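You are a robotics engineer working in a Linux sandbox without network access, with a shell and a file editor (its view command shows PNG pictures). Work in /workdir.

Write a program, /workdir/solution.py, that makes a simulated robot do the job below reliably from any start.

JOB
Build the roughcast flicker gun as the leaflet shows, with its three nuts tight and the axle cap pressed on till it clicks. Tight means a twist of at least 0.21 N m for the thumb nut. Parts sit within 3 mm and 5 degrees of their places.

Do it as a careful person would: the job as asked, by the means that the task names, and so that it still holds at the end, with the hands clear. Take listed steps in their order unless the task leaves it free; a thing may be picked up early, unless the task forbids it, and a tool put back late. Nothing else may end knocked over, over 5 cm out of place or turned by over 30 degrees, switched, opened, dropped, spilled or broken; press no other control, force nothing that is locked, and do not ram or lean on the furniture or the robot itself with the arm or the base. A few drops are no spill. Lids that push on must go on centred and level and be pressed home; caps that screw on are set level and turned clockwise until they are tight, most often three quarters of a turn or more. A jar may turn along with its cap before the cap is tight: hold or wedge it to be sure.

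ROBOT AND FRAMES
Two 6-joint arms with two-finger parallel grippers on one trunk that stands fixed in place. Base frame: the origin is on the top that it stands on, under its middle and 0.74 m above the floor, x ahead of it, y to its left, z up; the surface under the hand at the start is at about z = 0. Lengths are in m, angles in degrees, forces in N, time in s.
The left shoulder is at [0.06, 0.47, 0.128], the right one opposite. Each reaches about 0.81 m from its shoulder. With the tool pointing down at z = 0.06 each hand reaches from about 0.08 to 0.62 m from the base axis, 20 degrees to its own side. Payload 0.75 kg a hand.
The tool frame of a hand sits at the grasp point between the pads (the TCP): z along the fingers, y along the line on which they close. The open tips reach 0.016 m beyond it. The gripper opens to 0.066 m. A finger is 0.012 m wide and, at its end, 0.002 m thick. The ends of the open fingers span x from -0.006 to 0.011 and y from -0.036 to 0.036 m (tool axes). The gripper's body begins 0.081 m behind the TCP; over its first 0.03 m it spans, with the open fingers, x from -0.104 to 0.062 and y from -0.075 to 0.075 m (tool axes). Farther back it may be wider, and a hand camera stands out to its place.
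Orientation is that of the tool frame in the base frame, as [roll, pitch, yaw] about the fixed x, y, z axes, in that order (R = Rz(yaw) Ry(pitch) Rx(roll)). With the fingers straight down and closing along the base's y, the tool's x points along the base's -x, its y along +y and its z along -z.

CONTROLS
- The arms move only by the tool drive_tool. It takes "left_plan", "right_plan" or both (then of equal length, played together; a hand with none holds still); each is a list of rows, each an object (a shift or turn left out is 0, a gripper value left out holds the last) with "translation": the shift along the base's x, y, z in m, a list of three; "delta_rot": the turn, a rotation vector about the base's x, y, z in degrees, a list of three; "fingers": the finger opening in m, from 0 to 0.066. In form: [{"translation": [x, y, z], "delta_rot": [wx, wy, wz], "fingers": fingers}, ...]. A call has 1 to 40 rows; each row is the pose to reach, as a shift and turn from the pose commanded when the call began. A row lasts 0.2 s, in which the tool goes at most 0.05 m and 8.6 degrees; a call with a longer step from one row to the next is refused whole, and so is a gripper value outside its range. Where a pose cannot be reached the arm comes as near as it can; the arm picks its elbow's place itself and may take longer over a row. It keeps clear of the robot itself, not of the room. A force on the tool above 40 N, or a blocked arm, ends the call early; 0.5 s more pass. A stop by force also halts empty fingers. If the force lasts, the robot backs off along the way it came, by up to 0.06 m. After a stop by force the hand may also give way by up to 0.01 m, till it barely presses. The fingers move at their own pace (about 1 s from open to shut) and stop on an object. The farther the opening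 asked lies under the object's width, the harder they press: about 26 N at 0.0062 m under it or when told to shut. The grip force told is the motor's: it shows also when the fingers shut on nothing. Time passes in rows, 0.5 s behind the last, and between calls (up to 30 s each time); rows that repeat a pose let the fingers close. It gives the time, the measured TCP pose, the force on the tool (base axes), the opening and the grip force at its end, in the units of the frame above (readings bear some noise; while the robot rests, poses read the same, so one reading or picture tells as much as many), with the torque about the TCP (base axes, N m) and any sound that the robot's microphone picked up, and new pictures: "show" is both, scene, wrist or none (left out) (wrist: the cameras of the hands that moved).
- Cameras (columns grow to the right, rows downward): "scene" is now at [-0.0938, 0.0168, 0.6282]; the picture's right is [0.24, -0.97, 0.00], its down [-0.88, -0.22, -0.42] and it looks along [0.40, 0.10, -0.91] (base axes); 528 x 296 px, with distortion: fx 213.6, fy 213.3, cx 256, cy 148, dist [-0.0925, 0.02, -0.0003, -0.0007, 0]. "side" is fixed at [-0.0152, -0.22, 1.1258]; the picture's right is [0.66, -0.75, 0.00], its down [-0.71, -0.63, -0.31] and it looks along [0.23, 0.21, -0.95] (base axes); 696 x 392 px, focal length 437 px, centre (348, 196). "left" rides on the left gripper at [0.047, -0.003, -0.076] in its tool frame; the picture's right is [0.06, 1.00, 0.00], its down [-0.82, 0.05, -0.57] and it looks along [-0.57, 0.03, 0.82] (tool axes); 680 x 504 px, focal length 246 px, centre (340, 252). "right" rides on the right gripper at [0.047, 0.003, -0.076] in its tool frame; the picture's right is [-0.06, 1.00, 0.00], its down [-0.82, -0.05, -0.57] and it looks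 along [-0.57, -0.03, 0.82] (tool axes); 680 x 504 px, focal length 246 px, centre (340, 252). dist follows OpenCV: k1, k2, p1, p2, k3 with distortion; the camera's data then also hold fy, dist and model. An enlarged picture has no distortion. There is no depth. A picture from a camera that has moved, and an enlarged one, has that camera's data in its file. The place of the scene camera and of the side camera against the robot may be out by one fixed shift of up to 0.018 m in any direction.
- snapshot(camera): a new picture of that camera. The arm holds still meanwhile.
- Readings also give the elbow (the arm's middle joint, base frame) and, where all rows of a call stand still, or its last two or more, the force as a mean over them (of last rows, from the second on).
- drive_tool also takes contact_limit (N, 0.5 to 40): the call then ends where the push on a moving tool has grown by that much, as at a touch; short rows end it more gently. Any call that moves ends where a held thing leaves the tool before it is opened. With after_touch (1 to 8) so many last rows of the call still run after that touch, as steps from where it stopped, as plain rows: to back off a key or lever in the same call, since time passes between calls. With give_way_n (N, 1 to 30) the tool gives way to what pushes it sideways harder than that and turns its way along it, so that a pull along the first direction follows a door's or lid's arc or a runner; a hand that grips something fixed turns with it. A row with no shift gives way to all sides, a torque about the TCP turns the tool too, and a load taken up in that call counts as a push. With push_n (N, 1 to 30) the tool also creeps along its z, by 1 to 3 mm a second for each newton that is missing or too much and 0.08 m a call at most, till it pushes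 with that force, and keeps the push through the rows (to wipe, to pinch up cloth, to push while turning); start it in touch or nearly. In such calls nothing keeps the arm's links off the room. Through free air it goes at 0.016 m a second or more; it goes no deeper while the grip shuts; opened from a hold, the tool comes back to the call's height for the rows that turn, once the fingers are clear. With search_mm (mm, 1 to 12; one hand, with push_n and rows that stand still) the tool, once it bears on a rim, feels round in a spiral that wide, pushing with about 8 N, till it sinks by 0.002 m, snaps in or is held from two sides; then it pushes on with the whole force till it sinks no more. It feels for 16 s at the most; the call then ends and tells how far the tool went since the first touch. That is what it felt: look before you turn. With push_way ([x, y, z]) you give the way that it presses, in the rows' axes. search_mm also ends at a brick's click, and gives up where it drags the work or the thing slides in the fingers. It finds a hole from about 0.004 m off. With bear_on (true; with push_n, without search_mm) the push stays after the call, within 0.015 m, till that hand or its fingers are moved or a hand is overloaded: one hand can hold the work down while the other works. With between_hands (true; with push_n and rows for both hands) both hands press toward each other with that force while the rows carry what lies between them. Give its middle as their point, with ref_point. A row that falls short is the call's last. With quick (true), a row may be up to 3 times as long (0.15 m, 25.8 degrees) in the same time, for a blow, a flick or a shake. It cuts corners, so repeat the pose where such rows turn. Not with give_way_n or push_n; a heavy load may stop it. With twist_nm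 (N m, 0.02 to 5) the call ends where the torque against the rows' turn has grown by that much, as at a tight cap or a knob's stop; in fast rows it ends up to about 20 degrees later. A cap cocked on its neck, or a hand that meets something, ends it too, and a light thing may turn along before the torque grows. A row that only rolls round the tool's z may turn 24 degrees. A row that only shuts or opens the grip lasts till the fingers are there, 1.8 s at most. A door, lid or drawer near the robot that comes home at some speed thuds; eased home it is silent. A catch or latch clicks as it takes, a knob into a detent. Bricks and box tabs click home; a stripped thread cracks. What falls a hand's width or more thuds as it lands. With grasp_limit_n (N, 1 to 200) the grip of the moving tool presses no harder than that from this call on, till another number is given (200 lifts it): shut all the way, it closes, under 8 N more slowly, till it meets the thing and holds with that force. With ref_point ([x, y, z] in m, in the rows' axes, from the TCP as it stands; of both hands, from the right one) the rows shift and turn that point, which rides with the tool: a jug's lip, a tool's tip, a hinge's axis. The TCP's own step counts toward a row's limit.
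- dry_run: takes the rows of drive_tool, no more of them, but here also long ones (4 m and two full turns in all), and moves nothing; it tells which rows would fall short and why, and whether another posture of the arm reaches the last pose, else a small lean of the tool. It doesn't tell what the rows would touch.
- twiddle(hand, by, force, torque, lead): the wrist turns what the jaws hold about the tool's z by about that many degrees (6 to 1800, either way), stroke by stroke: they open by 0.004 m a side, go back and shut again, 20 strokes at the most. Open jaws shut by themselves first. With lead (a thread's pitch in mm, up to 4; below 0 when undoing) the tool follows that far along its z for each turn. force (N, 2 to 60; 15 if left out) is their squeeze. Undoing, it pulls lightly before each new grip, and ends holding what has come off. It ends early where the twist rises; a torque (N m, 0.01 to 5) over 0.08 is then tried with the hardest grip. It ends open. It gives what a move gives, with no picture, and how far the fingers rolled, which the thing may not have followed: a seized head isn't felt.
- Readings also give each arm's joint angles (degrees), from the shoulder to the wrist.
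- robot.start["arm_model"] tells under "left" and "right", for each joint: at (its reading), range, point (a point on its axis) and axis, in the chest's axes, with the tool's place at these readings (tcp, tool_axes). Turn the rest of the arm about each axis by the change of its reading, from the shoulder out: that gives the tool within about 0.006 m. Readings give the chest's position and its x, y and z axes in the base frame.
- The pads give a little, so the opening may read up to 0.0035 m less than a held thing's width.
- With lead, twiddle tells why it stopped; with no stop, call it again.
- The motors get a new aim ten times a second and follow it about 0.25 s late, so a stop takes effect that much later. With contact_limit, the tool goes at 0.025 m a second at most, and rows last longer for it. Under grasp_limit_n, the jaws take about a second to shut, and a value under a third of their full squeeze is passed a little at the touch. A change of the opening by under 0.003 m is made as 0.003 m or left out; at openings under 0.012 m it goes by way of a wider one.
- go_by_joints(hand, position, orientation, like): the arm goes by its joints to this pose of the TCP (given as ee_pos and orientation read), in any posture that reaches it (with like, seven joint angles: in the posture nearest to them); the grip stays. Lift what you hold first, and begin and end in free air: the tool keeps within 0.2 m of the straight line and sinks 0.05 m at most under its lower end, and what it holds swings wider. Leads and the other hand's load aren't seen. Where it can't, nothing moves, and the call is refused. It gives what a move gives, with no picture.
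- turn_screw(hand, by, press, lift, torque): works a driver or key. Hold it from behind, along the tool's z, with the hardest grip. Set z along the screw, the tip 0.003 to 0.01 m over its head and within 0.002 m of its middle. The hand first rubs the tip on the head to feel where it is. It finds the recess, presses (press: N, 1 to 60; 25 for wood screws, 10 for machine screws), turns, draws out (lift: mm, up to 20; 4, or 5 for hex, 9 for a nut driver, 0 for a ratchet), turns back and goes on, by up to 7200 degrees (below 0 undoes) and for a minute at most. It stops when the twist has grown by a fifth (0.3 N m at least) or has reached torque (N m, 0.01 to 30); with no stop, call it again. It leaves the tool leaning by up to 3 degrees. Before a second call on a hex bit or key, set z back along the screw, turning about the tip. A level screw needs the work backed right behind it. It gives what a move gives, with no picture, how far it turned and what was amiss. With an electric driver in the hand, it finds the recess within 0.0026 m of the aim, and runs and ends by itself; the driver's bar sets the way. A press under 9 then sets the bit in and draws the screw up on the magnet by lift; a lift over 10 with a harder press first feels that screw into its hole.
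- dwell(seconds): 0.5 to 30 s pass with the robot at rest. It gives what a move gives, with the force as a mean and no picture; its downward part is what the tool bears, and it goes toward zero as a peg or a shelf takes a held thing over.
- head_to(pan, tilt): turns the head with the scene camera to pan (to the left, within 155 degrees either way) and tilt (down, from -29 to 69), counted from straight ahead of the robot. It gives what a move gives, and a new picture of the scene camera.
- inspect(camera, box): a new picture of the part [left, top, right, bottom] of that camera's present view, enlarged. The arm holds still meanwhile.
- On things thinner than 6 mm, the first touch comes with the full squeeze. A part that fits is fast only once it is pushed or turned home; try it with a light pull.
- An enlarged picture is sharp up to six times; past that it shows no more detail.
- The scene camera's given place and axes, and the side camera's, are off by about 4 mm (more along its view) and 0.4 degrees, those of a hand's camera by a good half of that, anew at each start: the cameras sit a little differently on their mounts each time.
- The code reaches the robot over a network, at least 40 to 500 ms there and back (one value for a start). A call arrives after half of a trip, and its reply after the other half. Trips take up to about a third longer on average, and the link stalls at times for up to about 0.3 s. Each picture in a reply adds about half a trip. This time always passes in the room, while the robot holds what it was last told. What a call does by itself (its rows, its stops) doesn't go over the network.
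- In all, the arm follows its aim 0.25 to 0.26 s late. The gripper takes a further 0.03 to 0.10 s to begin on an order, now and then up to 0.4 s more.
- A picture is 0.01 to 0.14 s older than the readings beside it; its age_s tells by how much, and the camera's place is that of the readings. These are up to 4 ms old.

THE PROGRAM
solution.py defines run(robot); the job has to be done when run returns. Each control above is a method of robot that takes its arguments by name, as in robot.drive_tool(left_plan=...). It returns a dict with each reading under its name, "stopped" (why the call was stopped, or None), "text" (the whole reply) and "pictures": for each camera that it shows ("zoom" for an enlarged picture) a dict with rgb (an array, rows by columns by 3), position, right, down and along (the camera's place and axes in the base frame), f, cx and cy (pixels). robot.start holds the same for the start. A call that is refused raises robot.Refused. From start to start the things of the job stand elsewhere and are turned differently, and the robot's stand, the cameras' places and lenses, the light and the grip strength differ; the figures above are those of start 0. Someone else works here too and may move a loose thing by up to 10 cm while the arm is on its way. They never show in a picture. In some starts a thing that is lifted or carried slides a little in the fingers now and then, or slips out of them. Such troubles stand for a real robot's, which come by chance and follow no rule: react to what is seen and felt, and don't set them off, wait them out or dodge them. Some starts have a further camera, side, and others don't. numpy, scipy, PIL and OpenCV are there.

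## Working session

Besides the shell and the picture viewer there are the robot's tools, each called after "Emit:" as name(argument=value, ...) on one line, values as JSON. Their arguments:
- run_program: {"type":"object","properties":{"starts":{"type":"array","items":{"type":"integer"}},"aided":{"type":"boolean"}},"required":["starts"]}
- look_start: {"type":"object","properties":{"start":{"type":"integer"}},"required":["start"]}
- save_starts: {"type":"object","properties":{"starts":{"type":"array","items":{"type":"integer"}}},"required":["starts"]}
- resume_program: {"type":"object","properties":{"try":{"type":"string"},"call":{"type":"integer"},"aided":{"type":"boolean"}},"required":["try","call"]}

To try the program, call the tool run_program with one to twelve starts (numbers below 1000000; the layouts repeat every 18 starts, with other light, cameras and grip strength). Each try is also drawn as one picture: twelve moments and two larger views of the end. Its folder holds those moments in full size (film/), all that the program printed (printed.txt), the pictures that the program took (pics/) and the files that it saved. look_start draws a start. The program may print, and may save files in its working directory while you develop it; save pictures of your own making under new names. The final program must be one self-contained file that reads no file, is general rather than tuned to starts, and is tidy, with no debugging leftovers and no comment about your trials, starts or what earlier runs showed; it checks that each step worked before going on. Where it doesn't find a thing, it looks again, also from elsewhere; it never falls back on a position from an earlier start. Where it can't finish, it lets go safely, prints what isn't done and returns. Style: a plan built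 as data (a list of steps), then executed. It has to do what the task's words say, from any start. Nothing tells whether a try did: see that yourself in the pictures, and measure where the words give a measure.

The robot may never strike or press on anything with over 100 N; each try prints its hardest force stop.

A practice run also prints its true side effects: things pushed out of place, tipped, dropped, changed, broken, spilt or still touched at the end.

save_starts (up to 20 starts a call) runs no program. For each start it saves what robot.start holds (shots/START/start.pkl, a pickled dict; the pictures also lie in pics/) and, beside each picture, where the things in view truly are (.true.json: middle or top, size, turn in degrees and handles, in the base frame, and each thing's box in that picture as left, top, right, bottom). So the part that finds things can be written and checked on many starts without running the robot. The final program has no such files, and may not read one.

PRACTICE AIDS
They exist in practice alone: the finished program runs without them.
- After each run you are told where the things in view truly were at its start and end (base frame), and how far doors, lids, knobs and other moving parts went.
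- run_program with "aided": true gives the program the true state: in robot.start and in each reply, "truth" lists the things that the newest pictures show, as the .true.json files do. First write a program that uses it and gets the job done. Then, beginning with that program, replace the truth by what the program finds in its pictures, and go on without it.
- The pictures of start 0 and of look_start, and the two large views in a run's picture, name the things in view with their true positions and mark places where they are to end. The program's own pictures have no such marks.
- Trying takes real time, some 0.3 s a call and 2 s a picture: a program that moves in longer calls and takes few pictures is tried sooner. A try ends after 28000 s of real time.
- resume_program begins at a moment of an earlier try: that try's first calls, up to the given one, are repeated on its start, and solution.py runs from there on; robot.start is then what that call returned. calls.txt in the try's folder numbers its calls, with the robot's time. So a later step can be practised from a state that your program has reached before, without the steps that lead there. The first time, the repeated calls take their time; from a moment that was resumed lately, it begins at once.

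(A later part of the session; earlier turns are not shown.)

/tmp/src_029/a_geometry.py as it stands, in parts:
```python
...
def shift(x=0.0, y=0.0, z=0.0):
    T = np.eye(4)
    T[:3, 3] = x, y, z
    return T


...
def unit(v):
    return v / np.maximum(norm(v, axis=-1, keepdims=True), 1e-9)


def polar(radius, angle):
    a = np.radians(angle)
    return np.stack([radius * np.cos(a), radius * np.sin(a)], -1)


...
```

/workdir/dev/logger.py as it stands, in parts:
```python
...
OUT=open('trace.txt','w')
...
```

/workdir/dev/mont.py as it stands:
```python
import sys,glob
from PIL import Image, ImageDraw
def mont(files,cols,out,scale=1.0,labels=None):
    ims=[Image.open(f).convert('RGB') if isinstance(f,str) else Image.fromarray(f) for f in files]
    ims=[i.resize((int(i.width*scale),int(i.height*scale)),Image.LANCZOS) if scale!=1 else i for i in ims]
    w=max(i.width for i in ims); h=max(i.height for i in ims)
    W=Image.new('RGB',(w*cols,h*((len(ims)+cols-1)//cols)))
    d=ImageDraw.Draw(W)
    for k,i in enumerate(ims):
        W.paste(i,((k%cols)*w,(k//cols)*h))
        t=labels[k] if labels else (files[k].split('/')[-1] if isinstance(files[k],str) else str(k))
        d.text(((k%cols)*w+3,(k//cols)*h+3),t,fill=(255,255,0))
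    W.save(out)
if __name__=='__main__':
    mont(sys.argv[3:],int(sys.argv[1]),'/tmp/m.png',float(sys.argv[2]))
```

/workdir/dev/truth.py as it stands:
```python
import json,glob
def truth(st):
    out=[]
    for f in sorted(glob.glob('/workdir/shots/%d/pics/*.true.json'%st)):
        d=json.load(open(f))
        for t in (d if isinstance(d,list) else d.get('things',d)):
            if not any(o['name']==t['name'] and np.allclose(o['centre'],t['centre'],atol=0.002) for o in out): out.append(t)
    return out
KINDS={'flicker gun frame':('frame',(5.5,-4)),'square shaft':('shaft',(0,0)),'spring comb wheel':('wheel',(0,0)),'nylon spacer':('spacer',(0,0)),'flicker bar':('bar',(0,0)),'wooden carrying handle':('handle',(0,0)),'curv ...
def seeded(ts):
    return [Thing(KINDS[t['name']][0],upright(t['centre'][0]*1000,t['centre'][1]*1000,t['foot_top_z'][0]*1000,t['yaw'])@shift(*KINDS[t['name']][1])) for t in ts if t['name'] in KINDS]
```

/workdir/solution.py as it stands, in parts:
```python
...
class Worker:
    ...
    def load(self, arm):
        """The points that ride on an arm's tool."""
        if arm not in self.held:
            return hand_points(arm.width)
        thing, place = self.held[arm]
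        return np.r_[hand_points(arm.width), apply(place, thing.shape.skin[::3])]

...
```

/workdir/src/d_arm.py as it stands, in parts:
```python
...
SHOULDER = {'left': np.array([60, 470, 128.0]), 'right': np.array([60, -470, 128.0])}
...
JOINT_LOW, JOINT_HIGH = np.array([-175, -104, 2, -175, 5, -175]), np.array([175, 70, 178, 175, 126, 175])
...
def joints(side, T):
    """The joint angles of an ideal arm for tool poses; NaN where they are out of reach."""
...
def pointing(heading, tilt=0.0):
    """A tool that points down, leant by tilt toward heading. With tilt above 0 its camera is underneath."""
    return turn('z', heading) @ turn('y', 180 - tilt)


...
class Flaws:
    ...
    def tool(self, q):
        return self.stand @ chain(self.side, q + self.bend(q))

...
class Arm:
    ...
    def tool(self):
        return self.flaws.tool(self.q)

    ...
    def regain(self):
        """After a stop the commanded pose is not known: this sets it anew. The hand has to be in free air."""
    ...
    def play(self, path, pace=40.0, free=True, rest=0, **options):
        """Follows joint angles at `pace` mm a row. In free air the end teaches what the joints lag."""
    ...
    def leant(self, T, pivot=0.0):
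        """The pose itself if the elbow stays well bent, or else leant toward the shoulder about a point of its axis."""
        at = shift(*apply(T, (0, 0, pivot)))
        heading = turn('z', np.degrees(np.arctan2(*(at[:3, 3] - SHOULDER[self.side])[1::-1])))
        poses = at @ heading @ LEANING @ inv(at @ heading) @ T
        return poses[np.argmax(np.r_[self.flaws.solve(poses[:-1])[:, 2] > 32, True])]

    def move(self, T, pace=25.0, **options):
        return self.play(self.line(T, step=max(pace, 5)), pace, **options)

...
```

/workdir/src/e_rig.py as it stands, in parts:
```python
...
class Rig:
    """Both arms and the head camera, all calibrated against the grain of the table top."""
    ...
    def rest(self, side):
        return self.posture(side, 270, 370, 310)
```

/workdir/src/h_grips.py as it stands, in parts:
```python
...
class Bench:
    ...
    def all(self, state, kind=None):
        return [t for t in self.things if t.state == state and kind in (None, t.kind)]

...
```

```bash
cd /workdir; cat src/j_job.py; cat dev/logger.py dev/dry.py dev/full.py /tmp/t6.py
```

```text
# ---------------------------------------------------------------- the job

TIGHT, ATTEMPTS = 0.32, 6
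NUT_OPENING, NUT_GATE = 52, GATE * (0.4, 1, 1, 0.4, 1, 1)


class Job(Worker):
    """The actions that the steps of the plan name."""

    def __init__(self, robot):
        super().__init__(robot)
        self.whim, self.clicked = 0.0, False

    def do(self, step):
        for attempt in range(ATTEMPTS):
            try:
                self.whim = attempt
                if attempt and self.bench.all('fitted'):
                    self.free_hands()
                    self.look_around()
                return getattr(self, step.action)(step)
            except Trouble as trouble:
                print('%s: %s' % (step.name, trouble))
                TRACE('TROUBLE', step.name, trouble)
                if isinstance(trouble, Lost):
                    self.forget_held()
        raise Trouble('it failed %d times' % ATTEMPTS)

    def forget_held(self):
        for arm in list(self.held):
            self.bench.things.remove(self.held.pop(arm)[0])

    def get_ready(self, step):
        view = self.rig.prepare()
        self.bench.walls = find_walls(view)
        survey(view, self.bench.things, STANDS)
        if not self.bench.all('fitted'):
            raise Trouble('the frame is not to be seen')

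    def stage(self, step):
        """Moves a part aside now if the gun would be in the way of taking it when its turn comes."""
        turn_of = next(k for k, s in enumerate(PLAN) if s.kind == step.kind and s.action == 'mount')
        later = self.bench.ahead([s for s in PLAN[:turn_of] if s.action == 'mount'])
        for thing in self.bench.all('loose', step.kind):
            hold = later.choose(thing, later.seat(PLAN[turn_of]), PLAN[turn_of].top)
            if not hold or hold.cost > 5:
                self.bring(thing, PLAN[turn_of], later, hold.cost if hold else np.inf)

    def bring(self, thing, step, later, limit):
        way = self.bench.detour(thing, step, later, limit, self.whim)
        TRACE('detour', thing.kind, limit, way and (way[0].arm.side, way[0].cost, way[1]))
        if way:
            self.take(way[0])
            self.put_down(way[0].arm, way[1])

    def pick(self, step):
        """Takes a part for a step; one that no single hold brings to its seat is first put somewhere handier."""
        def best_hold():
            holds = [self.bench.choose(t, self.bench.seat(step), step.top, self.whim) for t in self.bench.all('loose', step.kind)]
            return min(filter(None, holds), key=lambda hold: hold.cost, default=None)

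        if not self.bench.all('loose', step.kind):
            self.look_around()
        if not self.bench.all('loose', step.kind):
            self.search(step.kind)
        hold = best_hold()
        if not hold or hold.cost > 7 + self.whim:
            self.bring(hold.thing if hold else self.bench.all('loose', step.kind)[0], step, self.bench, hold.cost if hold else np.inf)
            hold = best_hold()
        if not hold:
            raise Trouble('there is no way to take it')
        TRACE('==', step.name, hold.arm.side, hold.cost, hold.thing.pose, hold.grip, hold.spin, hold.drop)
        self.take(hold)
        return hold

    def find_guide(self, arm, step, hover, shunned):
        """Looks at the held part, and at the tip that it is to go over from a place where nothing hides that."""
        thing, place = self.held[arm]
        if step.guide is None:
            self.travel(arm, hover)
            self.inspect_held(arm)
            return True
        if step.guide == 'shaft':
            guide, spot, doubt = self.bench.all('fitted', 'shaft')[0], (0, 0, SHAFT_TOP - BASE_TOP), (1.5, 1.5, 0.5, 0.3, 0.3, 4)
        elif step.guide == 'frame':
            guide, spot, doubt = self.bench.frame, (*step.at, step.mouths[0]), (2, 2, 0.5, 0.1, 0.1, 1)
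        else:
            guide = Thing(step.guide, self.bench.frame.pose @ shift(*step.at))
            spot, doubt = (0, 0, step.top), (1.5, 1.5, 0.5, 0.01, 0.01, 0.01)
        ring = apply(guide.pose, np.r_[circle(10, 0, n=8), circle(10, -12, n=8)] + spot)
        space, load, options = self.bench.space(arm), self.load(arm), []
        for radius, angle in itertools.product((0, 20, 35, 50, 70, 100), range(0, 360, 30)):
            tool = shift(*polar(radius, angle)) @ hover
            cost = strain(arm, [tool]) + radius / 25 + 5 * sum(norm((tool - other)[:3, 3]) < 30 for other in shunned)
            if cost < np.inf:
                seen = arm.glance(arm.flaws.solve(tool)).clear(ring, arm.jaws(tool) + [(thing.shape, tool @ place)], 25)
                options.append((cost - 12 * seen.mean(), tool))
        tool = next((T for _, T in sorted(options, key=lambda o: o[0]) if space.gap(arm.flaws.solve(T), load) > 10), hover)
        self.travel(arm, tool)
        shunned.append(tool)
        wide = arm.look()
        self.inspect_held(arm, wide)
        found = self.sight(arm, guide, doubt, spot, wide)
        if found.likely and guide.kind == 'shaft':
            self.bench.shift_gun(shift(*apply(guide.pose, spot)), shift(*apply(found.pose, spot)))
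            guide.pose = found.pose
        elif found.likely:
            self.bench.shift_gun(guide.pose @ shift(*spot), found.pose @ shift(*spot))
        return found.likely

    def enter(self, arm, mouth, wiggle, free):
        """Lowers the held part through a mouth; where it meets the rim, it wiggles, then comes again."""
        def at(z):
            return arm.flaws.solve(self.carry(arm, shift(z=z) @ mouth))

        def inside():
            TRACE('peck', untwist(inv(mouth) @ self.part(arm)), arm.force)
            return (self.part(arm) - mouth)[2, 3] < -3.5

        for _ in range(3):
            arm.play([at(13) - GATE] * free + [at(13), at(9), at(5)], free=free)
            TRACE('above', untwist(inv(mouth) @ self.part(arm)))
            arm.play([at(1), at(-3), at(-6)], free=False)
            if inside():
                return True
            arm.play([at(-7) + (0, 0, 0, 0, 0, wiggle * s) for s in (1, -1, 1, -1, 0)], free=False)
            if inside():
                return True
            arm.play([at(4), at(14)], free=False)
        return False

    def lower(self, arm, seat, drop, mouth):
        """Lets the held part down its guide to a height over its seat; tells whether it is safely on."""
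        for _ in range(2):
            reply = arm.move(self.carry(arm, shift(z=drop - 1) @ seat), 5, free=False, contact_limit=12)
            TRACE('down', untwist(inv(seat) @ self.part(arm)), arm.force, reply['stopped'])
            miss = (self.part(arm) - seat)[:3, 3]
            if miss[2] < drop + 4 or not reply['stopped']:
                break
        return miss[2] < max(drop + 6, mouth - seat[2, 3] - 12) and norm(miss[:2]) < 4.5

    def thread(self, step, hold):
        """Brings the held part over its guide and down it. Gives the seat."""
        arm, shunned = hold.arm, []
        for _ in range(5):
            self.locate_gun(arm)
            hover = self.carry(arm, shift(z=step.top + HOVER - step.seat) @ self.bench.seat(step, hold.spin))
            if not self.find_guide(arm, step, hover, shunned):
                continue
            seat = self.bench.seat(step, hold.spin)
            arm.move(self.carry(arm, shift(z=step.top + 12 - step.seat) @ seat), 15)
            if all(self.enter(arm, shift(z=mouth - step.seat) @ seat, step.wiggle, k == 0) for k, mouth in enumerate(step.mouths)):
                seat = upright(*seat[:3, 3], yaw_of(self.bench.frame.pose) + hold.spin)
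                if self.lower(arm, seat, hold.drop, step.mouths[-1]):
                    return seat
            arm.move(self.carry(arm, shift(z=step.top + HOVER - step.seat) @ seat), 10, free=False)
        raise Trouble('it does not go on')

    def mount(self, step):
        hold = self.pick(step)
        arm, thing = hold.arm, hold.thing
        seat = self.thread(step, hold)
        if step.kind == 'cap':
            self.push(arm, self.carry(arm, seat), 22)
        self.release(arm, seat, 'fitted')
        self.rise(arm)
        found = self.sight(arm, thing, (1, 1, 2, 0.5, 0.5, GRIPS[step.kind].play))
        TRACE('seated', step.name, apart(step.kind, seat, found.pose), found.merit)
        if found.sure and step.kind in ('shaft', 'nut', 'cap'):
            thing.pose = found.pose

    def push(self, arm, tool, depth):
        """Pushes the cap down from a pose of the tool, harder and harder, till it clicks."""
        self.rig.heard = ''
        for z in range(4, depth, 4):
            reply = arm.play([arm.flaws.solve(shift(z=-z) @ tool)], 3, free=False)
            TRACE('press', z, untwist(inv(tool) @ arm.tool), arm.force, self.rig.heard)
            if self.clicked or reply['stopped']:
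                break
            self.clicked = 'snap' in self.rig.heard or 'click' in self.rig.heard
        arm.move(tool, 8, free=False)

    def over(self, point, height):
        """The arm that stands most upright over a point of the gun, and its tool's pose that far above the point."""
        options = []
        for arm in self.arms:
            heading = np.degrees(np.arctan2(*(point - SHOULDER[arm.side])[1::-1]))
            tool = arm.leant(shift(*point) @ pointing(heading) @ shift(z=-height), height)
            options.append((180 - tilt_of(tool) + strain(arm, [tool]) + abs(arm.tool - tool)[:3, 3].max() / 200, arm, tool))
        return min(options, key=lambda o: o[0])[1:]

    def press(self, step):
        """Presses the cap with the shut fingertips, unless it has clicked already."""
        if self.clicked:
            return
        cap = self.bench.all('fitted', 'cap')[0]
        arm, tool = self.over(apply(cap.pose, (0, 0, cap.shape.high[2])), 16)
        tool = tool @ shift(x=-3)
        self.park(*(other for other in self.arms if other is not arm))
        self.travel(arm, arm.leant(shift(z=25) @ tool))
        arm.grip(0)
        arm.move(shift(z=4) @ tool, 6, rest=1)
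        self.push(arm, tool, 45)
        self.rise(arm)
        if not self.clicked:
            raise Trouble('no click was heard')

    def regrip(self, arm, nut, roll, squeeze):
        """Takes a nut on its rod anew, with the wrist's axis through it and as upright as the reach allows."""
        arm.play([arm.goal], fingers=NUT_OPENING, rest=1, free=False)
        arm.play([arm.goal - NUT_GATE], free=False)
        arm.regain()
        arm.roll(roll - NUT_GATE[5] - arm.goal[5])
        found = self.sight(arm, nut, (1.5, 1.5, 1.5, 0.2, 0.2, 7))
        if found.likely:
            self.bench.shift_gun(shift(*nut.pose[:3, 3]), shift(*found.pose[:3, 3]))
            nut.pose = upright(*found.pose[:3, 3], yaw_of(found.pose))
        posture = np.r_[arm.flaws.solve(self.nut_grip(arm, nut))[:5], roll]
        for _ in range(3):
            arm.play([posture - NUT_GATE, posture], rest=1)
            TRACE('regrip', untwist(inv(arm.flaws.tool(posture)) @ arm.tool)[:3], 180 - tilt_of(arm.tool))
            if norm((arm.tool - arm.flaws.tool(posture))[:3, 3]) < 2.5:
                break
        arm.grip(0, grasp_limit_n=squeeze)
        if abs(arm.width - GRIPS['nut'].width) > 4.5:
            raise Trouble('the fingers did not close on the nut')

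    @staticmethod
    def nut_grip(arm, nut):
        middle = apply(nut.pose, (0, 0, 9))
        heading = np.degrees(np.arctan2(*(middle - SHOULDER[arm.side])[1::-1]))
        tool = arm.leant(shift(*middle) @ pointing(heading) @ shift(z=-9.5), 9.5)
        return tool @ shift(z=(tilt_of(tool) - 180) / 5)

    def screw(self, step):
        """Runs a nut down with whole strokes of the wrist, then tightens it by small steps."""
        rod_top = apply(self.bench.frame.pose, (*step.at, ROD_TOP))
        nut = min(self.bench.all('fitted', 'nut'), key=lambda t: norm(t.pose[:3, 3] - rod_top))
        arm, idle, last = self.over(rod_top, 0)[0], [], np.inf
        self.park(*(other for other in self.arms if other is not arm))
        arm.grip(NUT_OPENING)
        self.travel(arm, arm.leant(shift(z=45) @ self.nut_grip(arm, nut)))
        arm.move(self.nut_grip(arm, nut), 10, free=False)
        try:
            for _ in range(14):
                self.regrip(arm, nut, -165, LIGHT_GRIP)
                height, start = nut.pose[2, 3] - step.seat, arm.q[5]
                near, stalled, last = height < 1.8 * PITCH, last - height < 0.3 * PITCH, height
                reply = arm.roll(165 - arm.goal[5], 8.5 if near else 23.5, twist_nm=0.16 if near else 0.35)
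                nut.pose = nut.pose @ turn('z', start - arm.q[5])
                TRACE('stroke', arm.q[5], arm.torque, arm.width, arm.force, bool(reply['stopped']))
                if not reply['stopped'] and not stalled:
                    idle.append(arm.torque)
                elif near and self.tighten(arm, nut, np.median(idle or [0.1])):
                    return
        finally:
            arm.grip(NUT_OPENING)
            self.rise(arm)
        raise Trouble('the nut does not get tight')

    def tighten(self, arm, nut, idle):
        """Turns by small steps with the hardest grip; tells whether the twist, beyond the idle one, says tight."""
        self.regrip(arm, nut, -35, FULL_GRIP)
        twists = []
        for _ in range(14):
            arm.roll(4)
            twists.append(arm.torque - idle)
            TRACE('tighten', '%.2f' % arm.torque)
            if min(twists[-2:]) > TIGHT and len(twists) > 1:
                return True
        return np.median(sorted(twists)[-5:]) > TIGHT - 0.06

    def finish(self, step):
        self.park(*self.arms)

    def let_go(self):
        with contextlib.suppress(Trouble):
            self.free_hands()
        for arm in list(self.held):
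            with contextlib.suppress(Trouble):
                arm.move(shift(z=-apply(arm.tool, self.load(arm))[:, 2].min()) @ arm.tool, 5, free=False, contact_limit=8)
                self.release(arm, self.part(arm), 'loose')
                self.rise(arm)


AXLE, ON_SHAFT, ON_ROD = (0, 0), ('shaft', AXLE_TOP, [SHAFT_TOP]), ('rod', ROD_TOP, [ROD_TOP])
PLAN = [
    Step('calibrate and find the parts', 'get_ready'),
    Step('bring the crank within reach', 'stage', 'crank'),
    Step('square shaft', 'mount', 'shaft', AXLE, 4, 'frame', AXLE_TOP, [AXLE_TOP]),
    Step('first wheel', 'mount', 'wheel', AXLE, 7, *ON_SHAFT),
    Step('first spacer', 'mount', 'spacer', AXLE, 25, *ON_SHAFT),
    Step('second wheel', 'mount', 'wheel', AXLE, 37, *ON_SHAFT),
    Step('second spacer', 'mount', 'spacer', AXLE, 55, *ON_SHAFT),
    Step('third wheel', 'mount', 'wheel', AXLE, 67, *ON_SHAFT),
    Step('third spacer', 'mount', 'spacer', AXLE, 85, *ON_SHAFT),
    Step('fourth wheel', 'mount', 'wheel', AXLE, 97, *ON_SHAFT),
    Step('handle', 'mount', 'handle', ROD_A, 4, 'frame', ROD_TOP, [ROD_TOP]),
    Step('flicker bar', 'mount', 'bar', PIN_D, 4, 'frame', PIN_TOP + 20, [PIN_TOP]),
    Step('hood', 'mount', 'hood', AXLE, 4, None, AXLE_TOP, [ROD_TOP], wiggle=1.2),
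    Step('upper plate', 'mount', 'plate', AXLE, 117, None, AXLE_TOP, [SHAFT_TOP, ROD_TOP], wiggle=2),
    Step('set on the first nut', 'mount', 'nut', ROD_A, 129, *ON_ROD),
    Step('tighten the first nut', 'screw', 'nut', ROD_A, 121),
    Step('set on the second nut', 'mount', 'nut', ROD_B, 129, *ON_ROD),
    Step('tighten the second nut', 'screw', 'nut', ROD_B, 121),
    Step('set on the third nut', 'mount', 'nut', ROD_C, 129, *ON_ROD),
    Step('tighten the third nut', 'screw', 'nut', ROD_C, 121),
    Step('crank', 'mount', 'crank', AXLE, 143, *ON_SHAFT),
    Step('axle cap', 'mount', 'cap', AXLE, 160, 'axle', AXLE_TOP, [AXLE_TOP]),
    Step('press the cap home', 'press'),
    Step('take the hands away', 'finish'),
]


def run(robot):
    job = Job(robot)
    for k, step in enumerate(PLAN):
        try:
            job.do(step)
        except Exception as trouble:
            job.let_go()
            print('Stopped at "%s": %s. Not done: %s.' % (step.name, trouble, ', '.join(s.name for s in PLAN[k:])))
            return
    print('The flicker gun is built.')
import pickle,time,traceback,os
np.set_printoptions(precision=2,suppress=True,linewidth=200)
class Logged:
    def __init__(s,r): s._r=r; s.start=r.start; s.Refused=r.Refused; s.log=[]; s.tag=''; s.last=r.start
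    def __getattr__(s,n):
        if n.startswith('_'): raise AttributeError(n)
        def f(**kw):
            t=time.time(); r=getattr(s._r,n)(**kw); s.log.append((n,s.tag,kw,{k:v for k,v in r.items() if k!='pictures'},time.time()-t))
            if 'time_s' in r: s.last=r
            return r
        return f
    def save(s): pickle.dump(({k:v for k,v in s.start.items() if k!='pictures'},s.log),open('log.pkl','wb'))
DEV={'n':0,'base':0}
OUT=open('trace.txt','w')
def fmt(a):
    if isinstance(a,(float,np.floating)): return '%.2f'%a
    if isinstance(a,np.ndarray) and a.shape==(4,4): return '<%.1f %.1f %.1f y%.1f t%.1f>'%(*a[:3,3],yaw_of(a),tilt_of(a))
    if isinstance(a,tuple): return '('+' '.join(fmt(x) for x in a)+')'
    return str(a)
def pack(v): return (cv2.imencode('.jpg',v.rgb,[cv2.IMWRITE_JPEG_QUALITY,97,cv2.IMWRITE_JPEG_SAMPLING_FACTOR,cv2.IMWRITE_JPEG_SAMPLING_FACTOR_444])[1],v.pose,v.f,v.cx,v.cy)
def named(covers):
    names={id(v):k for k,v in SHAPES.items()}; names.update({id(FINGERS[0]):'f0',id(FINGERS[1]):'f1',id(STAND):'stand'})
    return [(names[id(s)],T) for s,T in covers]
def TRACE(what,*a):
    r=DEV['r']; head='%d %.0fs'%(len(r.log)+DEV['base'],r.last['time_s'])
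    if what=='sight':
        thing,found,views,covers=a; DEV['n']+=1
        os.makedirs('sights',exist_ok=True)
        pickle.dump(dict(kind=thing.kind,guess=thing.pose,pose=found.pose,views=[pack(v) for v in views],covers=named(covers)),open('sights/%03d.pkl'%DEV['n'],'wb'))
        print(head,'sight#%d'%DEV['n'],thing.kind,fmt(found.pose),'d',untwist(inv(thing.pose)@found.pose).round(1),'m %.2f/%.2f seen %.2f'%(found.score,found.firm,found.seen),file=OUT,flush=True)
    else: print(head,what,*[fmt(x) for x in a],file=OUT,flush=True)
survey0=survey
def survey(view,things,covers):
    before=[(t.kind,t.pose,t.state) for t in things]; old=list(things); DEV['n']+=1; os.makedirs('sights',exist_ok=True)
    pickle.dump(dict(view=pack(view),things=before,covers=named(covers)),open('sights/%03d_survey.pkl'%DEV['n'],'wb'))
    survey0(view,things,covers)
    TRACE('survey#%d'%DEV['n'],'gone',*[(t.kind,t.pose) for t in old if t not in things],'new',*[(t.kind,t.pose) for t in things if t not in old],'missing',[k for k,l in LOOKS.items() if sum(t.kind==k for t in things)<l.count])
def save_state(job,name):
    r=DEV['r']; rig=job.rig; call=len(r.log)+DEV['base']; b=job.bench
    d=dict(call=call,head=rig.head_flaw,lens=rig.lens,walls=b.walls,things=[{k:v for k,v in t.__dict__.items() if k!='shape'} for t in b.things],
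        arms={s:dict({k:v for k,v in a.__dict__.items() if k not in('rig','flaws')},values=a.flaws.values) for s,a in rig.arms.items()},
        held={a.side:(b.things.index(t),p) for a,(t,p) in job.held.items()},start={'pictures':{k:dict(v,rgb=np.zeros_like(v['rgb'])) for k,v in r.start['pictures'].items()}},
        job={k:v for k,v in job.__dict__.items() if k not in('rig','bench','arms','held')})
    import gzip
    pickle.dump(d,gzip.open('state_%s.pkl'%name,'wb',1)); TRACE('STATE',name,call)
def load_state(r,path):
    import gzip
    d=pickle.load(gzip.open(path,'rb')); DEV['base']=d['call']
    now=r.start; r.start=dict(now,pictures=d['start']['pictures'])
    job=Job.__new__(Job); job.__dict__.update(d['job']); rig=job.rig=Rig.__new__(Rig); rig.robot=r; rig.heard=''; rig.lens=d['lens']; rig.head_flaw=d['head']; rig.arms={}
    for s,v in d['arms'].items():
        a=Arm.__new__(Arm); a.flaws=Flaws(s,v.pop('values')); a.__dict__.update(v); a.rig=rig; rig.arms[s]=a
    job.arms=list(rig.arms.values()); job.bench=Bench(job.arms,[],d['walls'])
    for v in d['things']: t=Thing(v['kind'],v['pose']); t.__dict__.update(v); job.bench.things.append(t)
    job.held={rig.arms[s]:(job.bench.things[i],p) for s,(i,p) in d['held'].items()}
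    if 'time_s' not in r.last: r.last=dict(time_s=0)
    DEV['job']=job
    return job
def steps(job,first=0,last=99):
    DEV['job']=job
    for k in range(first,min(last+1,len(PLAN))):
        DEV['k']=k; job.do(PLAN[k]); save_state(job,'s%d'%k); DEV['r'].save()
    print('DONE')
def run(robot):
    r=DEV['r']=Logged(robot); t=time.time()
    try: go(r)
    except Exception as e:
        print('step',DEV.get('k'),repr(e)); traceback.print_exc(file=OUT)
        if 'job' in DEV: save_state(DEV['job'],'crash')
    finally: r.save(); OUT.flush(); print('wall %.0f cpu %.0f calls %d'%(time.time()-t,time.process_time(),len(r.log)))
# kinematic stand-in for the robot: planning only
exec(open('/workdir/dev/look.py').read())
exec(open('/workdir/dev/logger.py').read().replace("OUT=open('trace.txt','w')","OUT=sys.stdout").replace('def TRACE','def TRACE0').replace('def survey(','def survey1('))
class Fake:
    start={}; last={'time_s':0}; log=[]
def offline(path):
    r=Fake(); job=load_state(r,path); return job
def dry():
    def play(self,path,*a,fingers=None,**k):
        for q in path:
            if np.isnan(q).any(): raise Trouble('unreachable')
            if not ((q>JOINT_LOW)&(q<JOINT_HIGH)).all(): raise Trouble('limits %s'%q)
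        if fingers: self.width=fingers
        self.q=self.goal=q; return {'stopped':None}
    def grip(self,width,**k): self.width=width if width>0 else GRIPS[DEV['kind']].width-1
    def roll(self,angle,*a,**k):
        self.q=self.goal=self.goal+(0,0,0,0,0,angle); self.torque=0.1+0.4*(angle==4)
        return {'stopped':'twist_nm' in k}
    Arm.play=play; Arm.regain=lambda s:None; Arm.grip=grip; Arm.look=lambda s,p=None:1; Arm.roll=roll
    def sight(s,arm,thing,*a,**k):
        s.covers(arm); DEV['kind']=thing.kind if thing.kind in GRIPS else DEV.get('kind')
        if thing.kind=='nut' and thing.state=='fitted': thing.pose[2,3]=121
        return Fit(thing.pose,1,1,1,np.zeros(6))
    Worker.sight=sight; Worker.locate_gun=lambda *a:None; Worker.look_around=lambda s:None
def go(r): steps(Job(r))
exec(open('/workdir/dev/sets.py').read())
dry()
def TRACE(w,*a):
    if w=='==': out.append('%s%s%.1f'%(a[0].split()[-1][:2],a[1][0].upper(),a[2]))
    if w in('detour','search'): out.append(fmt(('detour',)+a))
    if w=='press': job.rig.heard='snap' if DEV['kind']=='cap' and job.held=={} else ''
for st in map(int,sys.argv[1:]):
    j,o,ts=scene(st); out=[]; t0=time.time()
    job=Job.__new__(Job); job.rig=Rig.__new__(Rig); job.rig.arms=j.rig.arms; job.arms=list(j.rig.arms.values()); job.held={}; job.whim=0; job.clicked=False
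    job.rig.robot=Fake(); job.rig.robot.start={'pictures':{s:dict(rgb=np.zeros((504,680,3),np.uint8),f=246,cx=340,cy=252) for s in SHOULDER}}
    for a in job.arms: a.rig=job.rig; a.q=a.goal=job.rig.rest(a.side); a.width=66
    t=tints(o) if 0 else None
    things=[Thing(*x) for x in pickle.load(open('/tmp/things%d.pkl'%st,'rb'))]
    for u in seeded(ts):
        if not any(t.kind==u.kind and norm((t.pose-u.pose)[:2,3])<70 for t in things) and sum(t.kind==u.kind for t in things)<LOOKS[u.kind].count: things.append(u)
    d=pickle.load(open(folder(st)+'/state_cal.pkl','rb')); job.rig.lens=d['lens']; job.rig.head_flaw=d['head']
    Arm.overview=lambda s:None
    def survey(v,things,c):
        out.append('S'); 
        if out.count('S')==3: things.append(Thing('cap',upright(500,-300)))
    job.bench=Bench(job.arms,things,(760,700))
    try:
        for step in PLAN[1:]:
            t=time.time(); job.do(step)
            if time.time()-t>8: out.append('[%.0fs]'%(time.time()-t))
    except Trouble as e: out.append('FAILED %s'%e)
    print(st,'%.0fs'%(time.time()-t0),*out,flush=True)
```

```bash
cd /workdir; ls runs | tail -30; ls runs/030_start22; cat runs/030_start22/printed.txt | head -60; ls dev /tmp/*.py; cat dev/look.py dev/sets.py dev/t.sh
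```

```text
026_start26
027_start18
027_start19
027_start20
027_start21
027_start22
027_start24
027_start26
027_start27
027_start28
027_start29
027_start30
027_start31
028_start32
028_start33
028_start34
028_start35
029_start18
029_start19
029_start20
029_start21
029_start22
029_start23
030_start22
031_start24
031_start25
031_start26
031_start27
031_start28
031_start29
calls.txt
film
film.png
log.pkl
pics
printed.txt
probe.pkl
solution.py
trace.txt
wall 37 cpu 1 calls 265
/tmp/b.py
/tmp/body.py
/tmp/c1.py
/tmp/c2.py
/tmp/c3.py
/tmp/c4.py
/tmp/c5.py
/tmp/lag.py
/tmp/lag2.py
/tmp/p1.py
/tmp/t.py
/tmp/t1.py
/tmp/t2.py
/tmp/t3.py
/tmp/t4.py
/tmp/t5.py
/tmp/t6.py
/tmp/t7.py
/tmp/t8.py

dev:
base0.py
build.py
dims.py
dry.py
full.py
lg.py
logger.py
look.py
meas.py
mont.py
old_job.txt
ortho.py
reg004.pkl
reg5.py
sets.py
show.py
steps.py
t.sh
tr.py
truth.py
views2.pkl
# dev helpers: load sources, start-2 views, overlays
import sys,glob,pickle,time
sys.path.insert(0,'/workdir/dev')
for f in sorted(glob.glob('/workdir/src/*.py')): exec(compile(open(f).read(),f,'exec'))
from mont import mont
np.set_printoptions(precision=2,suppress=True,linewidth=200)
def gam(im,g=0.7): return (255*(im/255.)**g).astype(np.uint8)
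def overlay(view,things,covers=(),g=0.7,crop=False,gap=5,out=None):
    im=gam(view.rgb,g).copy(); allp=[]
    k=1
    for sh,T in things:
        P,D=view.contour(sh,T,list(covers)+[t for t in things if t[1] is not T],gap)
        if len(P): allp.append(view.project(apply(T,P)))
    if crop and allp:
        a=np.concatenate(allp); x0,y0=np.maximum(a.min(0)-25,0).astype(int); x1,y1=(a.max(0)+25).astype(int)
        im=im[y0:y1,x0:x1]; k=min(680/im.shape[1],504/im.shape[0]); im=cv2.resize(im,None,fx=k,fy=k,interpolation=cv2.INTER_CUBIC)
        allp=[(p-(x0,y0)+.5)*k-.5 for p in allp]
    cols=[(0,255,0),(255,0,255),(0,255,255),(255,255,0),(255,60,60)]
    for i,p in enumerate(allp):
        for u in p: cv2.circle(im,(int(u[0]*16),int(u[1]*16)),13,cols[i%5],-1,cv2.LINE_AA,4)
    return im
def old_views():
    V=pickle.load(open('/workdir/dev/views2.pkl','rb')); o={}
    for k,v in V.items():
        T=np.eye(4); T[:3,:3]=v['R']; T[:3,3]=v['t']*1000
        o[k]=View(v['rgb'],T,v['f'],v['cx'],v['cy']); o[k].src=v
    return o
def rect(v,T,half,res,grid=10,g=0.6):
    n=int(2*half/res); a=(np.arange(n)+.5)*res-half
    P=apply(T,np.stack(list(np.meshgrid(a,-a))+[np.zeros((n,n))],-1))
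    uv=v.project(P).astype(np.float32)
    im=gam(cv2.remap(v.rgb,uv[...,0],uv[...,1],cv2.INTER_CUBIC),g)
    if grid:
        gg=im.copy()
        for s in np.arange(-int(half/grid),int(half/grid)+1):
            i=int((s*grid+half)/res); col=(255,0,0) if s==0 else (0,255,0)
            cv2.line(gg,(i,0),(i,n),col); cv2.line(gg,(0,i),(n,i),col)
        im=cv2.addWeighted(im,0.7,gg,0.3,0)
    return im
def TRACE(*a): pass
def sight(run,n):
    d=pickle.load(open(glob.glob('/workdir/runs/%s*/sights/%03d.pkl'%(run,n))[0],'rb'))
    S=dict(SHAPES,tip=SHAPES['rod'],f0=FINGERS[0],f1=FINGERS[1])
    d['views']=[View(cv2.imdecode(b,1),*r) for b,*r in d['views']]; d['covers']=[(S[k],T) for k,T in d['covers']]; d['shape']=S[d['kind']]
    return d
def sheet(ims,cols=2,out='/tmp/m.png',scale=1):
    ims=[cv2.copyMakeBorder(cv2.resize(i,None,fx=min(680/i.shape[1],504/i.shape[0]),fy=min(680/i.shape[1],504/i.shape[0])),0,504,0,680,0)[:504,:680] for i in ims]
    while len(ims)%cols: ims.append(0*ims[0])
    m=np.vstack([np.hstack(ims[i:i+cols]) for i in range(0,len(ims),cols)])
    cv2.imwrite(out,cv2.resize(m,None,fx=scale,fy=scale,interpolation=cv2.INTER_AREA)[...,::-1])
# the 18 calibrated overviews (starts 18..35)
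exec(open('/workdir/dev/dry.py').read())
exec(open('/workdir/dev/truth.py').read())
def folder(st): return sorted(os.path.dirname(p) for p in glob.glob('/workdir/runs/*_start%d/state_cal.pkl'%st))[-1]
def scene(st):
    d=pickle.load(open(folder(st)+'/state_cal.pkl','rb')); e=d['extra']; job=Fake(); job.rig=Fake(); job.rig.arms={}
    for side,v in d['arms'].items():
        a=job.rig.arms[side]=Arm.__new__(Arm); a.flaws=Flaws(side,v.pop('values')); a.__dict__.update(v)
    o=View(np.ascontiguousarray(cv2.imread(folder(st)+'/overview.png')[...,::-1]),*e['o'])
    return job,o,e['truth']
# dev/t.sh run from to : trace lines by call number
awk -v a=$2 -v b=$3 '$1>=a && $1<=b' /workdir/runs/$1/trace.txt | sed -E 's/ +/ /g; s/\[ /[/g' | cut -c1-${4:-170}
```

```bash
cd /workdir; tail -32 runs/030_start22/solution.py | head -60; python3 - <<'E'
import pickle,numpy as np
p=pickle.load(open('runs/030_start22/probe.pkl','rb'))
print(type(p),len(p)); print(p[0])
import collections,re
print(collections.Counter(re.sub(r'[-\d.]+','#',str(x[-1]))[:200] for x in p))
E
grep -n "" runs/031_start26/printed.txt | head -20
```

```text
    DEV['job']=job
    return job
def steps(job,first=0,last=99):
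    DEV['job']=job
    for k in range(first,min(last+1,len(PLAN))):
        DEV['k']=k; job.do(PLAN[k]); save_state(job,'s%d'%k); DEV['r'].save()
    print('DONE')
def run(robot):
    r=DEV['r']=Logged(robot); t=time.time()
    try: go(r)
    except Exception as e:
        print('step',DEV.get('k'),repr(e)); traceback.print_exc(file=OUT)
        if 'job' in DEV: save_state(DEV['job'],'crash')
    finally: r.save(); OUT.flush(); print('wall %.0f cpu %.0f calls %d'%(time.time()-t,time.process_time(),len(r.log)))

def go(r):
    rig=Rig(r); arm=rig.arms['left']; arm.regain(); arm.move(arm.leant(shift(z=max(300-arm.tool[2,3],0))@arm.tool)); arm.play([rig.rest('left')])
    out=[]
    for bearing,radius,tilt in itertools.product((-40,-85),(140,160,180,200),(0,15,30)):
        line=''
        for hd in range(-150,151,30):
            poses=[shift(*(SHOULDER['left'][:2]+polar(rr,bearing)),z)@pointing(bearing+hd,tilt) for rr,z in ((280,200),(radius,200),(radius,10))]
            q=joints('left',np.array(poses))
            if not ((q>JOINT_LOW)&(q<JOINT_HIGH)).all(): line+='    J '; continue
            rows=[{'translation':((T-arm.aim)[:3,3]/1000).tolist(),'delta_rot':Rotation.from_matrix(T[:3,:3]@arm.aim[:3,:3].T).as_rotvec(degrees=True).tolist()} for T in poses]
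            t=r.dry_run(left_plan=rows)['text']; out.append((bearing,radius,tilt,hd,t))
            import re
            m=re.findall(r"row 3[^\n]*?short by ([\d.]+)",t)
            line+='%5s%s'%(int(float(m[-1])*1000) if m else '.','b' if 'body' in t else ' ')
        print(bearing,radius,'%2d'%tilt,line,file=OUT)
    print([o[-1][:400] for o in out if 'body' in o[-1]][:1],file=OUT)
    pickle.dump(out,open('probe.pkl','wb'))
<class 'list'> 262
(-40, 140, 0, -150, "left hand would fall short: row 3 (row 3: the arm would meet the robot's body; short by 0.07 m and 0.0 degrees; no clear posture reaches the last pose from here; it does with the tool turned by [5.0, 30.0, 0.0] degrees about the base axes)")
Counter({"left hand would fall short: row # (row #: the arm would meet the robot's body; short by # m and # degrees; no clear posture reaches the last pose from here; it does with the tool turned by [#, #, #] d": 103, 'every row is in reach': 99, "left hand would fall short: row # (row #: the arm would meet the robot's body; short by # m and # degrees; no clear posture reaches the last pose from here)": 46, 'left hand would fall short: row #, #, # (row #: joint # at its end (# is at the shoulder); short by # m and # degrees; another posture of the arm reaches the last pose)': 10, "left hand would fall short: row # (row #: the arm would meet the robot's body; short by # m and # degrees; another posture of the arm reaches the last pose)": 2, 'left hand would fall short: row #, #, # (row #: joint # at its end (# is at the shoulder); short by # m and # degrees; no clear posture reaches the last pose from here; it does with the tool turned by': 2})
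1:bring the crank within reach: the crank is not where it was
2:third spacer: there is no way to take it
3:third spacer: there is no way to take it
4:third spacer: there is no way to take it
5:third spacer: there is no way to take it
6:third spacer: there is no way to take it
7:third spacer: there is no way to take it
8:step 8 Trouble('it failed 6 times')
9:wall 1090 cpu 636 calls 333
```

```bash
cd /workdir; head -24 runs/030_start22/trace.txt; python3 - <<'E'
import pickle,numpy as np,re
p=pickle.load(open('runs/030_start22/probe.pkl','rb'))
for x in p:
    if 'another posture' in x[-1] and 'body' in x[-1]: print(x)
E
grep -a "survey\|==" runs/031_start26/trace.txt | sed -E 's/ +/ /g' | cut -c1-900 | head -14
```

```text
-40 140  0    70b   91b   91b   91b   75b    4b   91b   92b   91b   91b   64b
-40 140 15    67b   93b   92b   92b   77b   41b   82b   95b   92b   91b   16b
-40 140 30    85b   94b   92b   92b   77b    J    90b   94b   92b   92b    . 
-40 160  0    26b   69b   68b   65b    3b    4b   31b   73b   68b   62b    . 
-40 160 15     .    64b   70b   70b   42b   21b   49b   75b   68b   55b    . 
-40 160 30     .    54b   74b   72b   58b   52b   64b   77b   66b   26b    . 
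-40 180  0     .    32b    .    28b    .     .     .    32b    .    21b    . 
-40 180 15     .     .     7b   43b   18b   21b    .    46b    6b    .     . 
-40 180 30     .     .     6b   55b   47b   41b   50b   56b    4b    .     . 
-40 200  0     .     .     .     .     .     .     .     .     .     .     . 
-40 200 15     .     .     .     .     .     .     .     .     .     .     . 
-40 200 30     .     .     .    17b    .    40b    6b   19b    .     .     . 
-85 140  0     .    78b   95b   96b   72b    7b   53b   89b   98b   95b   66b
-85 140 15     .    76b   95b   98b   76b   42b   65b   87b   99b   95b   49b
-85 140 30     .    90b   96b   98b   81b    J    92b   87b   99b   97b    . 
-85 160  0     .    46b   58b   60b   27b    4b    4b   42b   59b   56b   14b
-85 160 15     .     .    53b   67b   46b   24b   40b   61b   65b   46b    . 
-85 160 30     .     .    48b   72b   60b   45b   53b   70b   70b    .     . 
-85 180  0     .     .     6b    6b    .     .     .     .     7b    4b    . 
-85 180 15     .     .     3b   14b    .    19b   15b   15b   15b    .     . 
-85 180 30     .     .     .    24b   47b   43b   46b   56b   21b    .     . 
-85 200  0     .     .     .     .     .     .     .     .     .     .     . 
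-85 200 15     .     .     .     .     .     .     .     .     .     .     . 
-85 200 30     .     .     .     .     .    38b    .    16b    .     .     . 
(-40, 140, 30, -150, "left hand would fall short: row 3 (row 3: the arm would meet the robot's body; short by 0.085 m and 0.0 degrees; another posture of the arm reaches the last pose)")
(-40, 160, 30, 120, "left hand would fall short: row 3 (row 3: the arm would meet the robot's body; short by 0.026 m and 0.0 degrees; another posture of the arm reaches the last pose)")
71 108s survey#1 gone new (leaflet <533.7 -4.2 0.0 y-0.1 t0.0>) (frame <355.5 28.6 -0.0 y-92.7 t0.0>) (plate <425.6 285.1 -0.0 y-88.3 t0.0>) (hood <431.5 -192.8 -0.1 y-88.2 t0.0>) (rack <380.0 460.5 -0.0 y-90.1 t0.1>) (crank <499.2 91.9 0.0 y-93.3 t0.0>) (wheel <79.6 319.2 0.0 y22.7 t0.0>) (wheel <271.8 -139.5 0.0 y3.0 t0.0>) (wheel <92.3 -243.4 0.0 y10.8 t0.0>) (wheel <228.1 224.1 0.0 y14.1 t0.0>) (spacer <301.2 -293.5 -0.0 y-0.0 t0.0>) (spacer <101.4 -356.3 0.0 y-0.0 t0.0>) (spacer <206.4 -237.4 0.0 y-0.0 t0.0>) (shaft <315.5 461.5 14.0 y-0.8 t0.0>) (handle <304.6 552.6 0.0 y-0.0 t0.0>) (bar <380.4 461.5 14.0 y0.0 t0.0>) (nut <189.9 75.1 0.0 y-0.5 t0.0>) (nut <121.2 61.3 0.0 y-2.0 t0.0>) (nut <81.2 -113.3 -0.0 y0.2 t0.0>) (cap <440.7 -401.5 -0.0 y-0.0 t0.0>) missing []
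95 156s survey#4 gone new (crank <489.3 140.0 0.0 y-96.1 t0.0>) missing []
95 156s == square shaft left 0.51 <315.5 461.5 14.0 y-0.8 t0.0> <-3.3 0.0 112.6 y0.0 t150.0> 0 0.00
119 205s == first wheel left 2.78 <228.1 224.1 0.0 y14.1 t0.0> <0.3 -0.5 27.6 y-60.0 t170.0> -270 66.00
142 242s == first spacer right 3.19 <206.4 -237.4 0.0 y-0.0 t0.0> <1.2 -0.7 20.6 y150.0 t160.0> -15 42.00
171 293s == second wheel right 2.38 <271.8 -139.5 0.0 y3.0 t0.0> <-1.0 -1.0 28.1 y45.0 t160.0> 90 24.00
194 333s == second spacer right 1.99 <301.2 -293.5 -0.0 y-0.0 t0.0> <-0.4 -1.4 20.6 y75.0 t160.0> 60 12.00
222 385s == third wheel right 1.48 <92.3 -243.4 0.0 y10.8 t0.0> <-0.7 -1.2 28.1 y60.0 t160.0> 90 0.00
265 465s survey#42 gone new missing []
282 465s survey#44 gone new missing []
299 465s survey#46 gone new missing []
316 465s survey#48 gone new missing []
333 465s survey#50 gone new missing []
```

View /workdir/runs/031_start26/film.png

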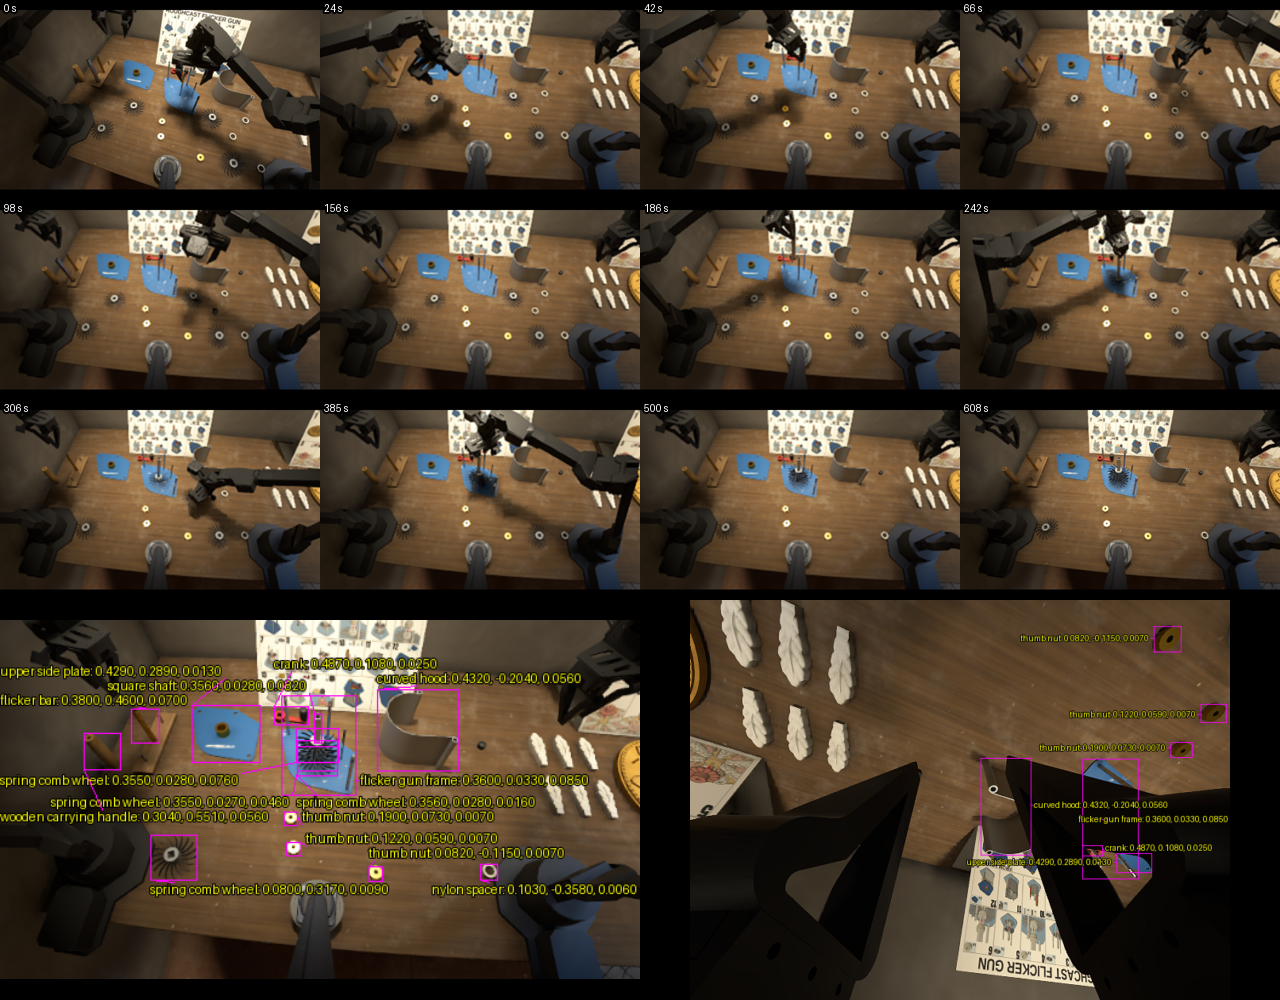

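```bash
cd /workdir; cat > /tmp/body.py <<'E'
def go(r):
    import re
    rig=Rig(r); arm=rig.arms['right']; arm.regain(); arm.move(arm.leant(shift(z=max(300-arm.tool[2,3],0))@arm.tool)); arm.play([rig.rest('right')])
    out=[]
    for bearing,radius,tilt in itertools.product((30,70),(100,120,140),(-40,-30,-20,-10,10,20,30,45)):
        line=''
        for hd in range(-165,181,15):
            if 45<abs(hd)<135: continue
            T=shift(*(SHOULDER['right'][:2]+polar(radius,bearing)),8)@pointing(bearing+hd,tilt)
            away=shift(*polar(120,bearing),150)@T; back=shift(*unit((0,0,1)-T[:3,2])*45)@T
            poses=[away,back,T]
            q=joints('right',np.array(poses))
            if not ((q>JOINT_LOW)&(q<JOINT_HIGH)).all(): line+='    J '; continue
            rows=[{'translation':((T-arm.aim)[:3,3]/1000).tolist(),'delta_rot':Rotation.from_matrix(T[:3,:3]@arm.aim[:3,:3].T).as_rotvec(degrees=True).tolist()} for T in poses]
            t=r.dry_run(right_plan=rows)['text']; out.append((bearing,radius,tilt,hd,t,T))
            m=re.findall(r"row 3[^\n]*?short by ([\d.]+)",t)
            line+='%5s%s'%(int(float(m[-1])*1000) if m else '.' if 'every' in t else '?','b' if 'body' in t else ' ')
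        print(bearing,radius,'%3d'%tilt,line,file=OUT)
    pickle.dump(out,open('probe.pkl','wb'))
E
python3 dev/build.py /tmp/body.py; cat dev/build.py
```

```text
# python3 dev/build.py body.py : library + dev logger + test body -> solution.py
import sys,glob
src='\n\n'.join(open(f).read().rstrip('\n')+'\n' for f in sorted(glob.glob('/workdir/src/*.py')))
if len(sys.argv)>1:
    src+='\n\n'+open('/workdir/dev/logger.py').read()+'\n'+open(sys.argv[1]).read()
open('/workdir/solution.py','w').write(src)
compile(src,'solution.py','exec')
```

Emit:
run_program(starts=[26], aided=true)

```text
start 26: the program ran to its end; ended at 100 s after 557 calls; force stops 0; side effects: none; picture: runs/032_start26/film.png
truly, at the start (base frame, m): flicker gun frame middle [0.36, 0.033, 0.085], turned -93.0 degrees; square shaft middle [0.315, 0.46, 0.092], turned -90.0 degrees; spring comb wheel middle [0.228, 0.222, 0.009], turned -77.0 degrees; nylon spacer middle [0.208, -0.239, 0.006], turned -77.0 degrees; spring comb wheel middle [0.08, 0.317, 0.009], turned -158.0 degrees; nylon spacer middle [0.103, -0.358, 0.006], turned 162.0 degrees; spring comb wheel middle [0.273, -0.141, 0.009], turned -86.0 degrees; nylon spacer middle [0.302, -0.295, 0.006], turned -91.0 degrees; spring comb wheel middle [0.094, -0.245, 0.009], turned -168.0 degrees; flicker bar middle [0.38, 0.46, 0.07], turned -90.0 degrees; wooden carrying handle middle [0.304, 0.551, 0.056], turned -102.0 degrees; curved hood middle [0.432, -0.204, 0.056], turned -88.0 degrees; upper side plate middle [0.429, 0.289, 0.013], turned -88.0 degrees; crank middle [0.498, 0.06, 0.025], turned -92.0 degrees; thumb nut middle [0.082, -0.115, 0.007], turned -46.0 degrees; thumb nut middle [0.122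, 0.059, 0.007], turned 115.0 degrees
truly, at the end (base frame, m): flicker gun frame middle [0.36, 0.033, 0.085], turned -93.0 degrees; square shaft middle [0.315, 0.46, 0.092], turned -90.0 degrees; spring comb wheel middle [0.228, 0.222, 0.009], turned -77.0 degrees; nylon spacer middle [0.208, -0.239, 0.006], turned -77.0 degrees; spring comb wheel middle [0.08, 0.317, 0.009], turned -158.0 degrees; nylon spacer middle [0.103, -0.358, 0.006], turned 162.0 degrees; spring comb wheel middle [0.273, -0.141, 0.009], turned -86.0 degrees; nylon spacer middle [0.302, -0.295, 0.006], turned -91.0 degrees; spring comb wheel middle [0.094, -0.245, 0.009], turned -168.0 degrees; flicker bar middle [0.38, 0.46, 0.07], turned -90.0 degrees; wooden carrying handle middle [0.304, 0.551, 0.056], turned -102.0 degrees; curved hood middle [0.432, -0.204, 0.056], turned -88.0 degrees; upper side plate middle [0.429, 0.289, 0.013], turned -88.0 degrees; crank middle [0.498, 0.06, 0.025], turned -92.0 degrees; thumb nut middle [0.082, -0.115, 0.007], turned -46.0 degrees; thumb nut middle [0.122, 0.059, 0.007], turned 115.0 degrees
wall 73 cpu 2 calls 557
```

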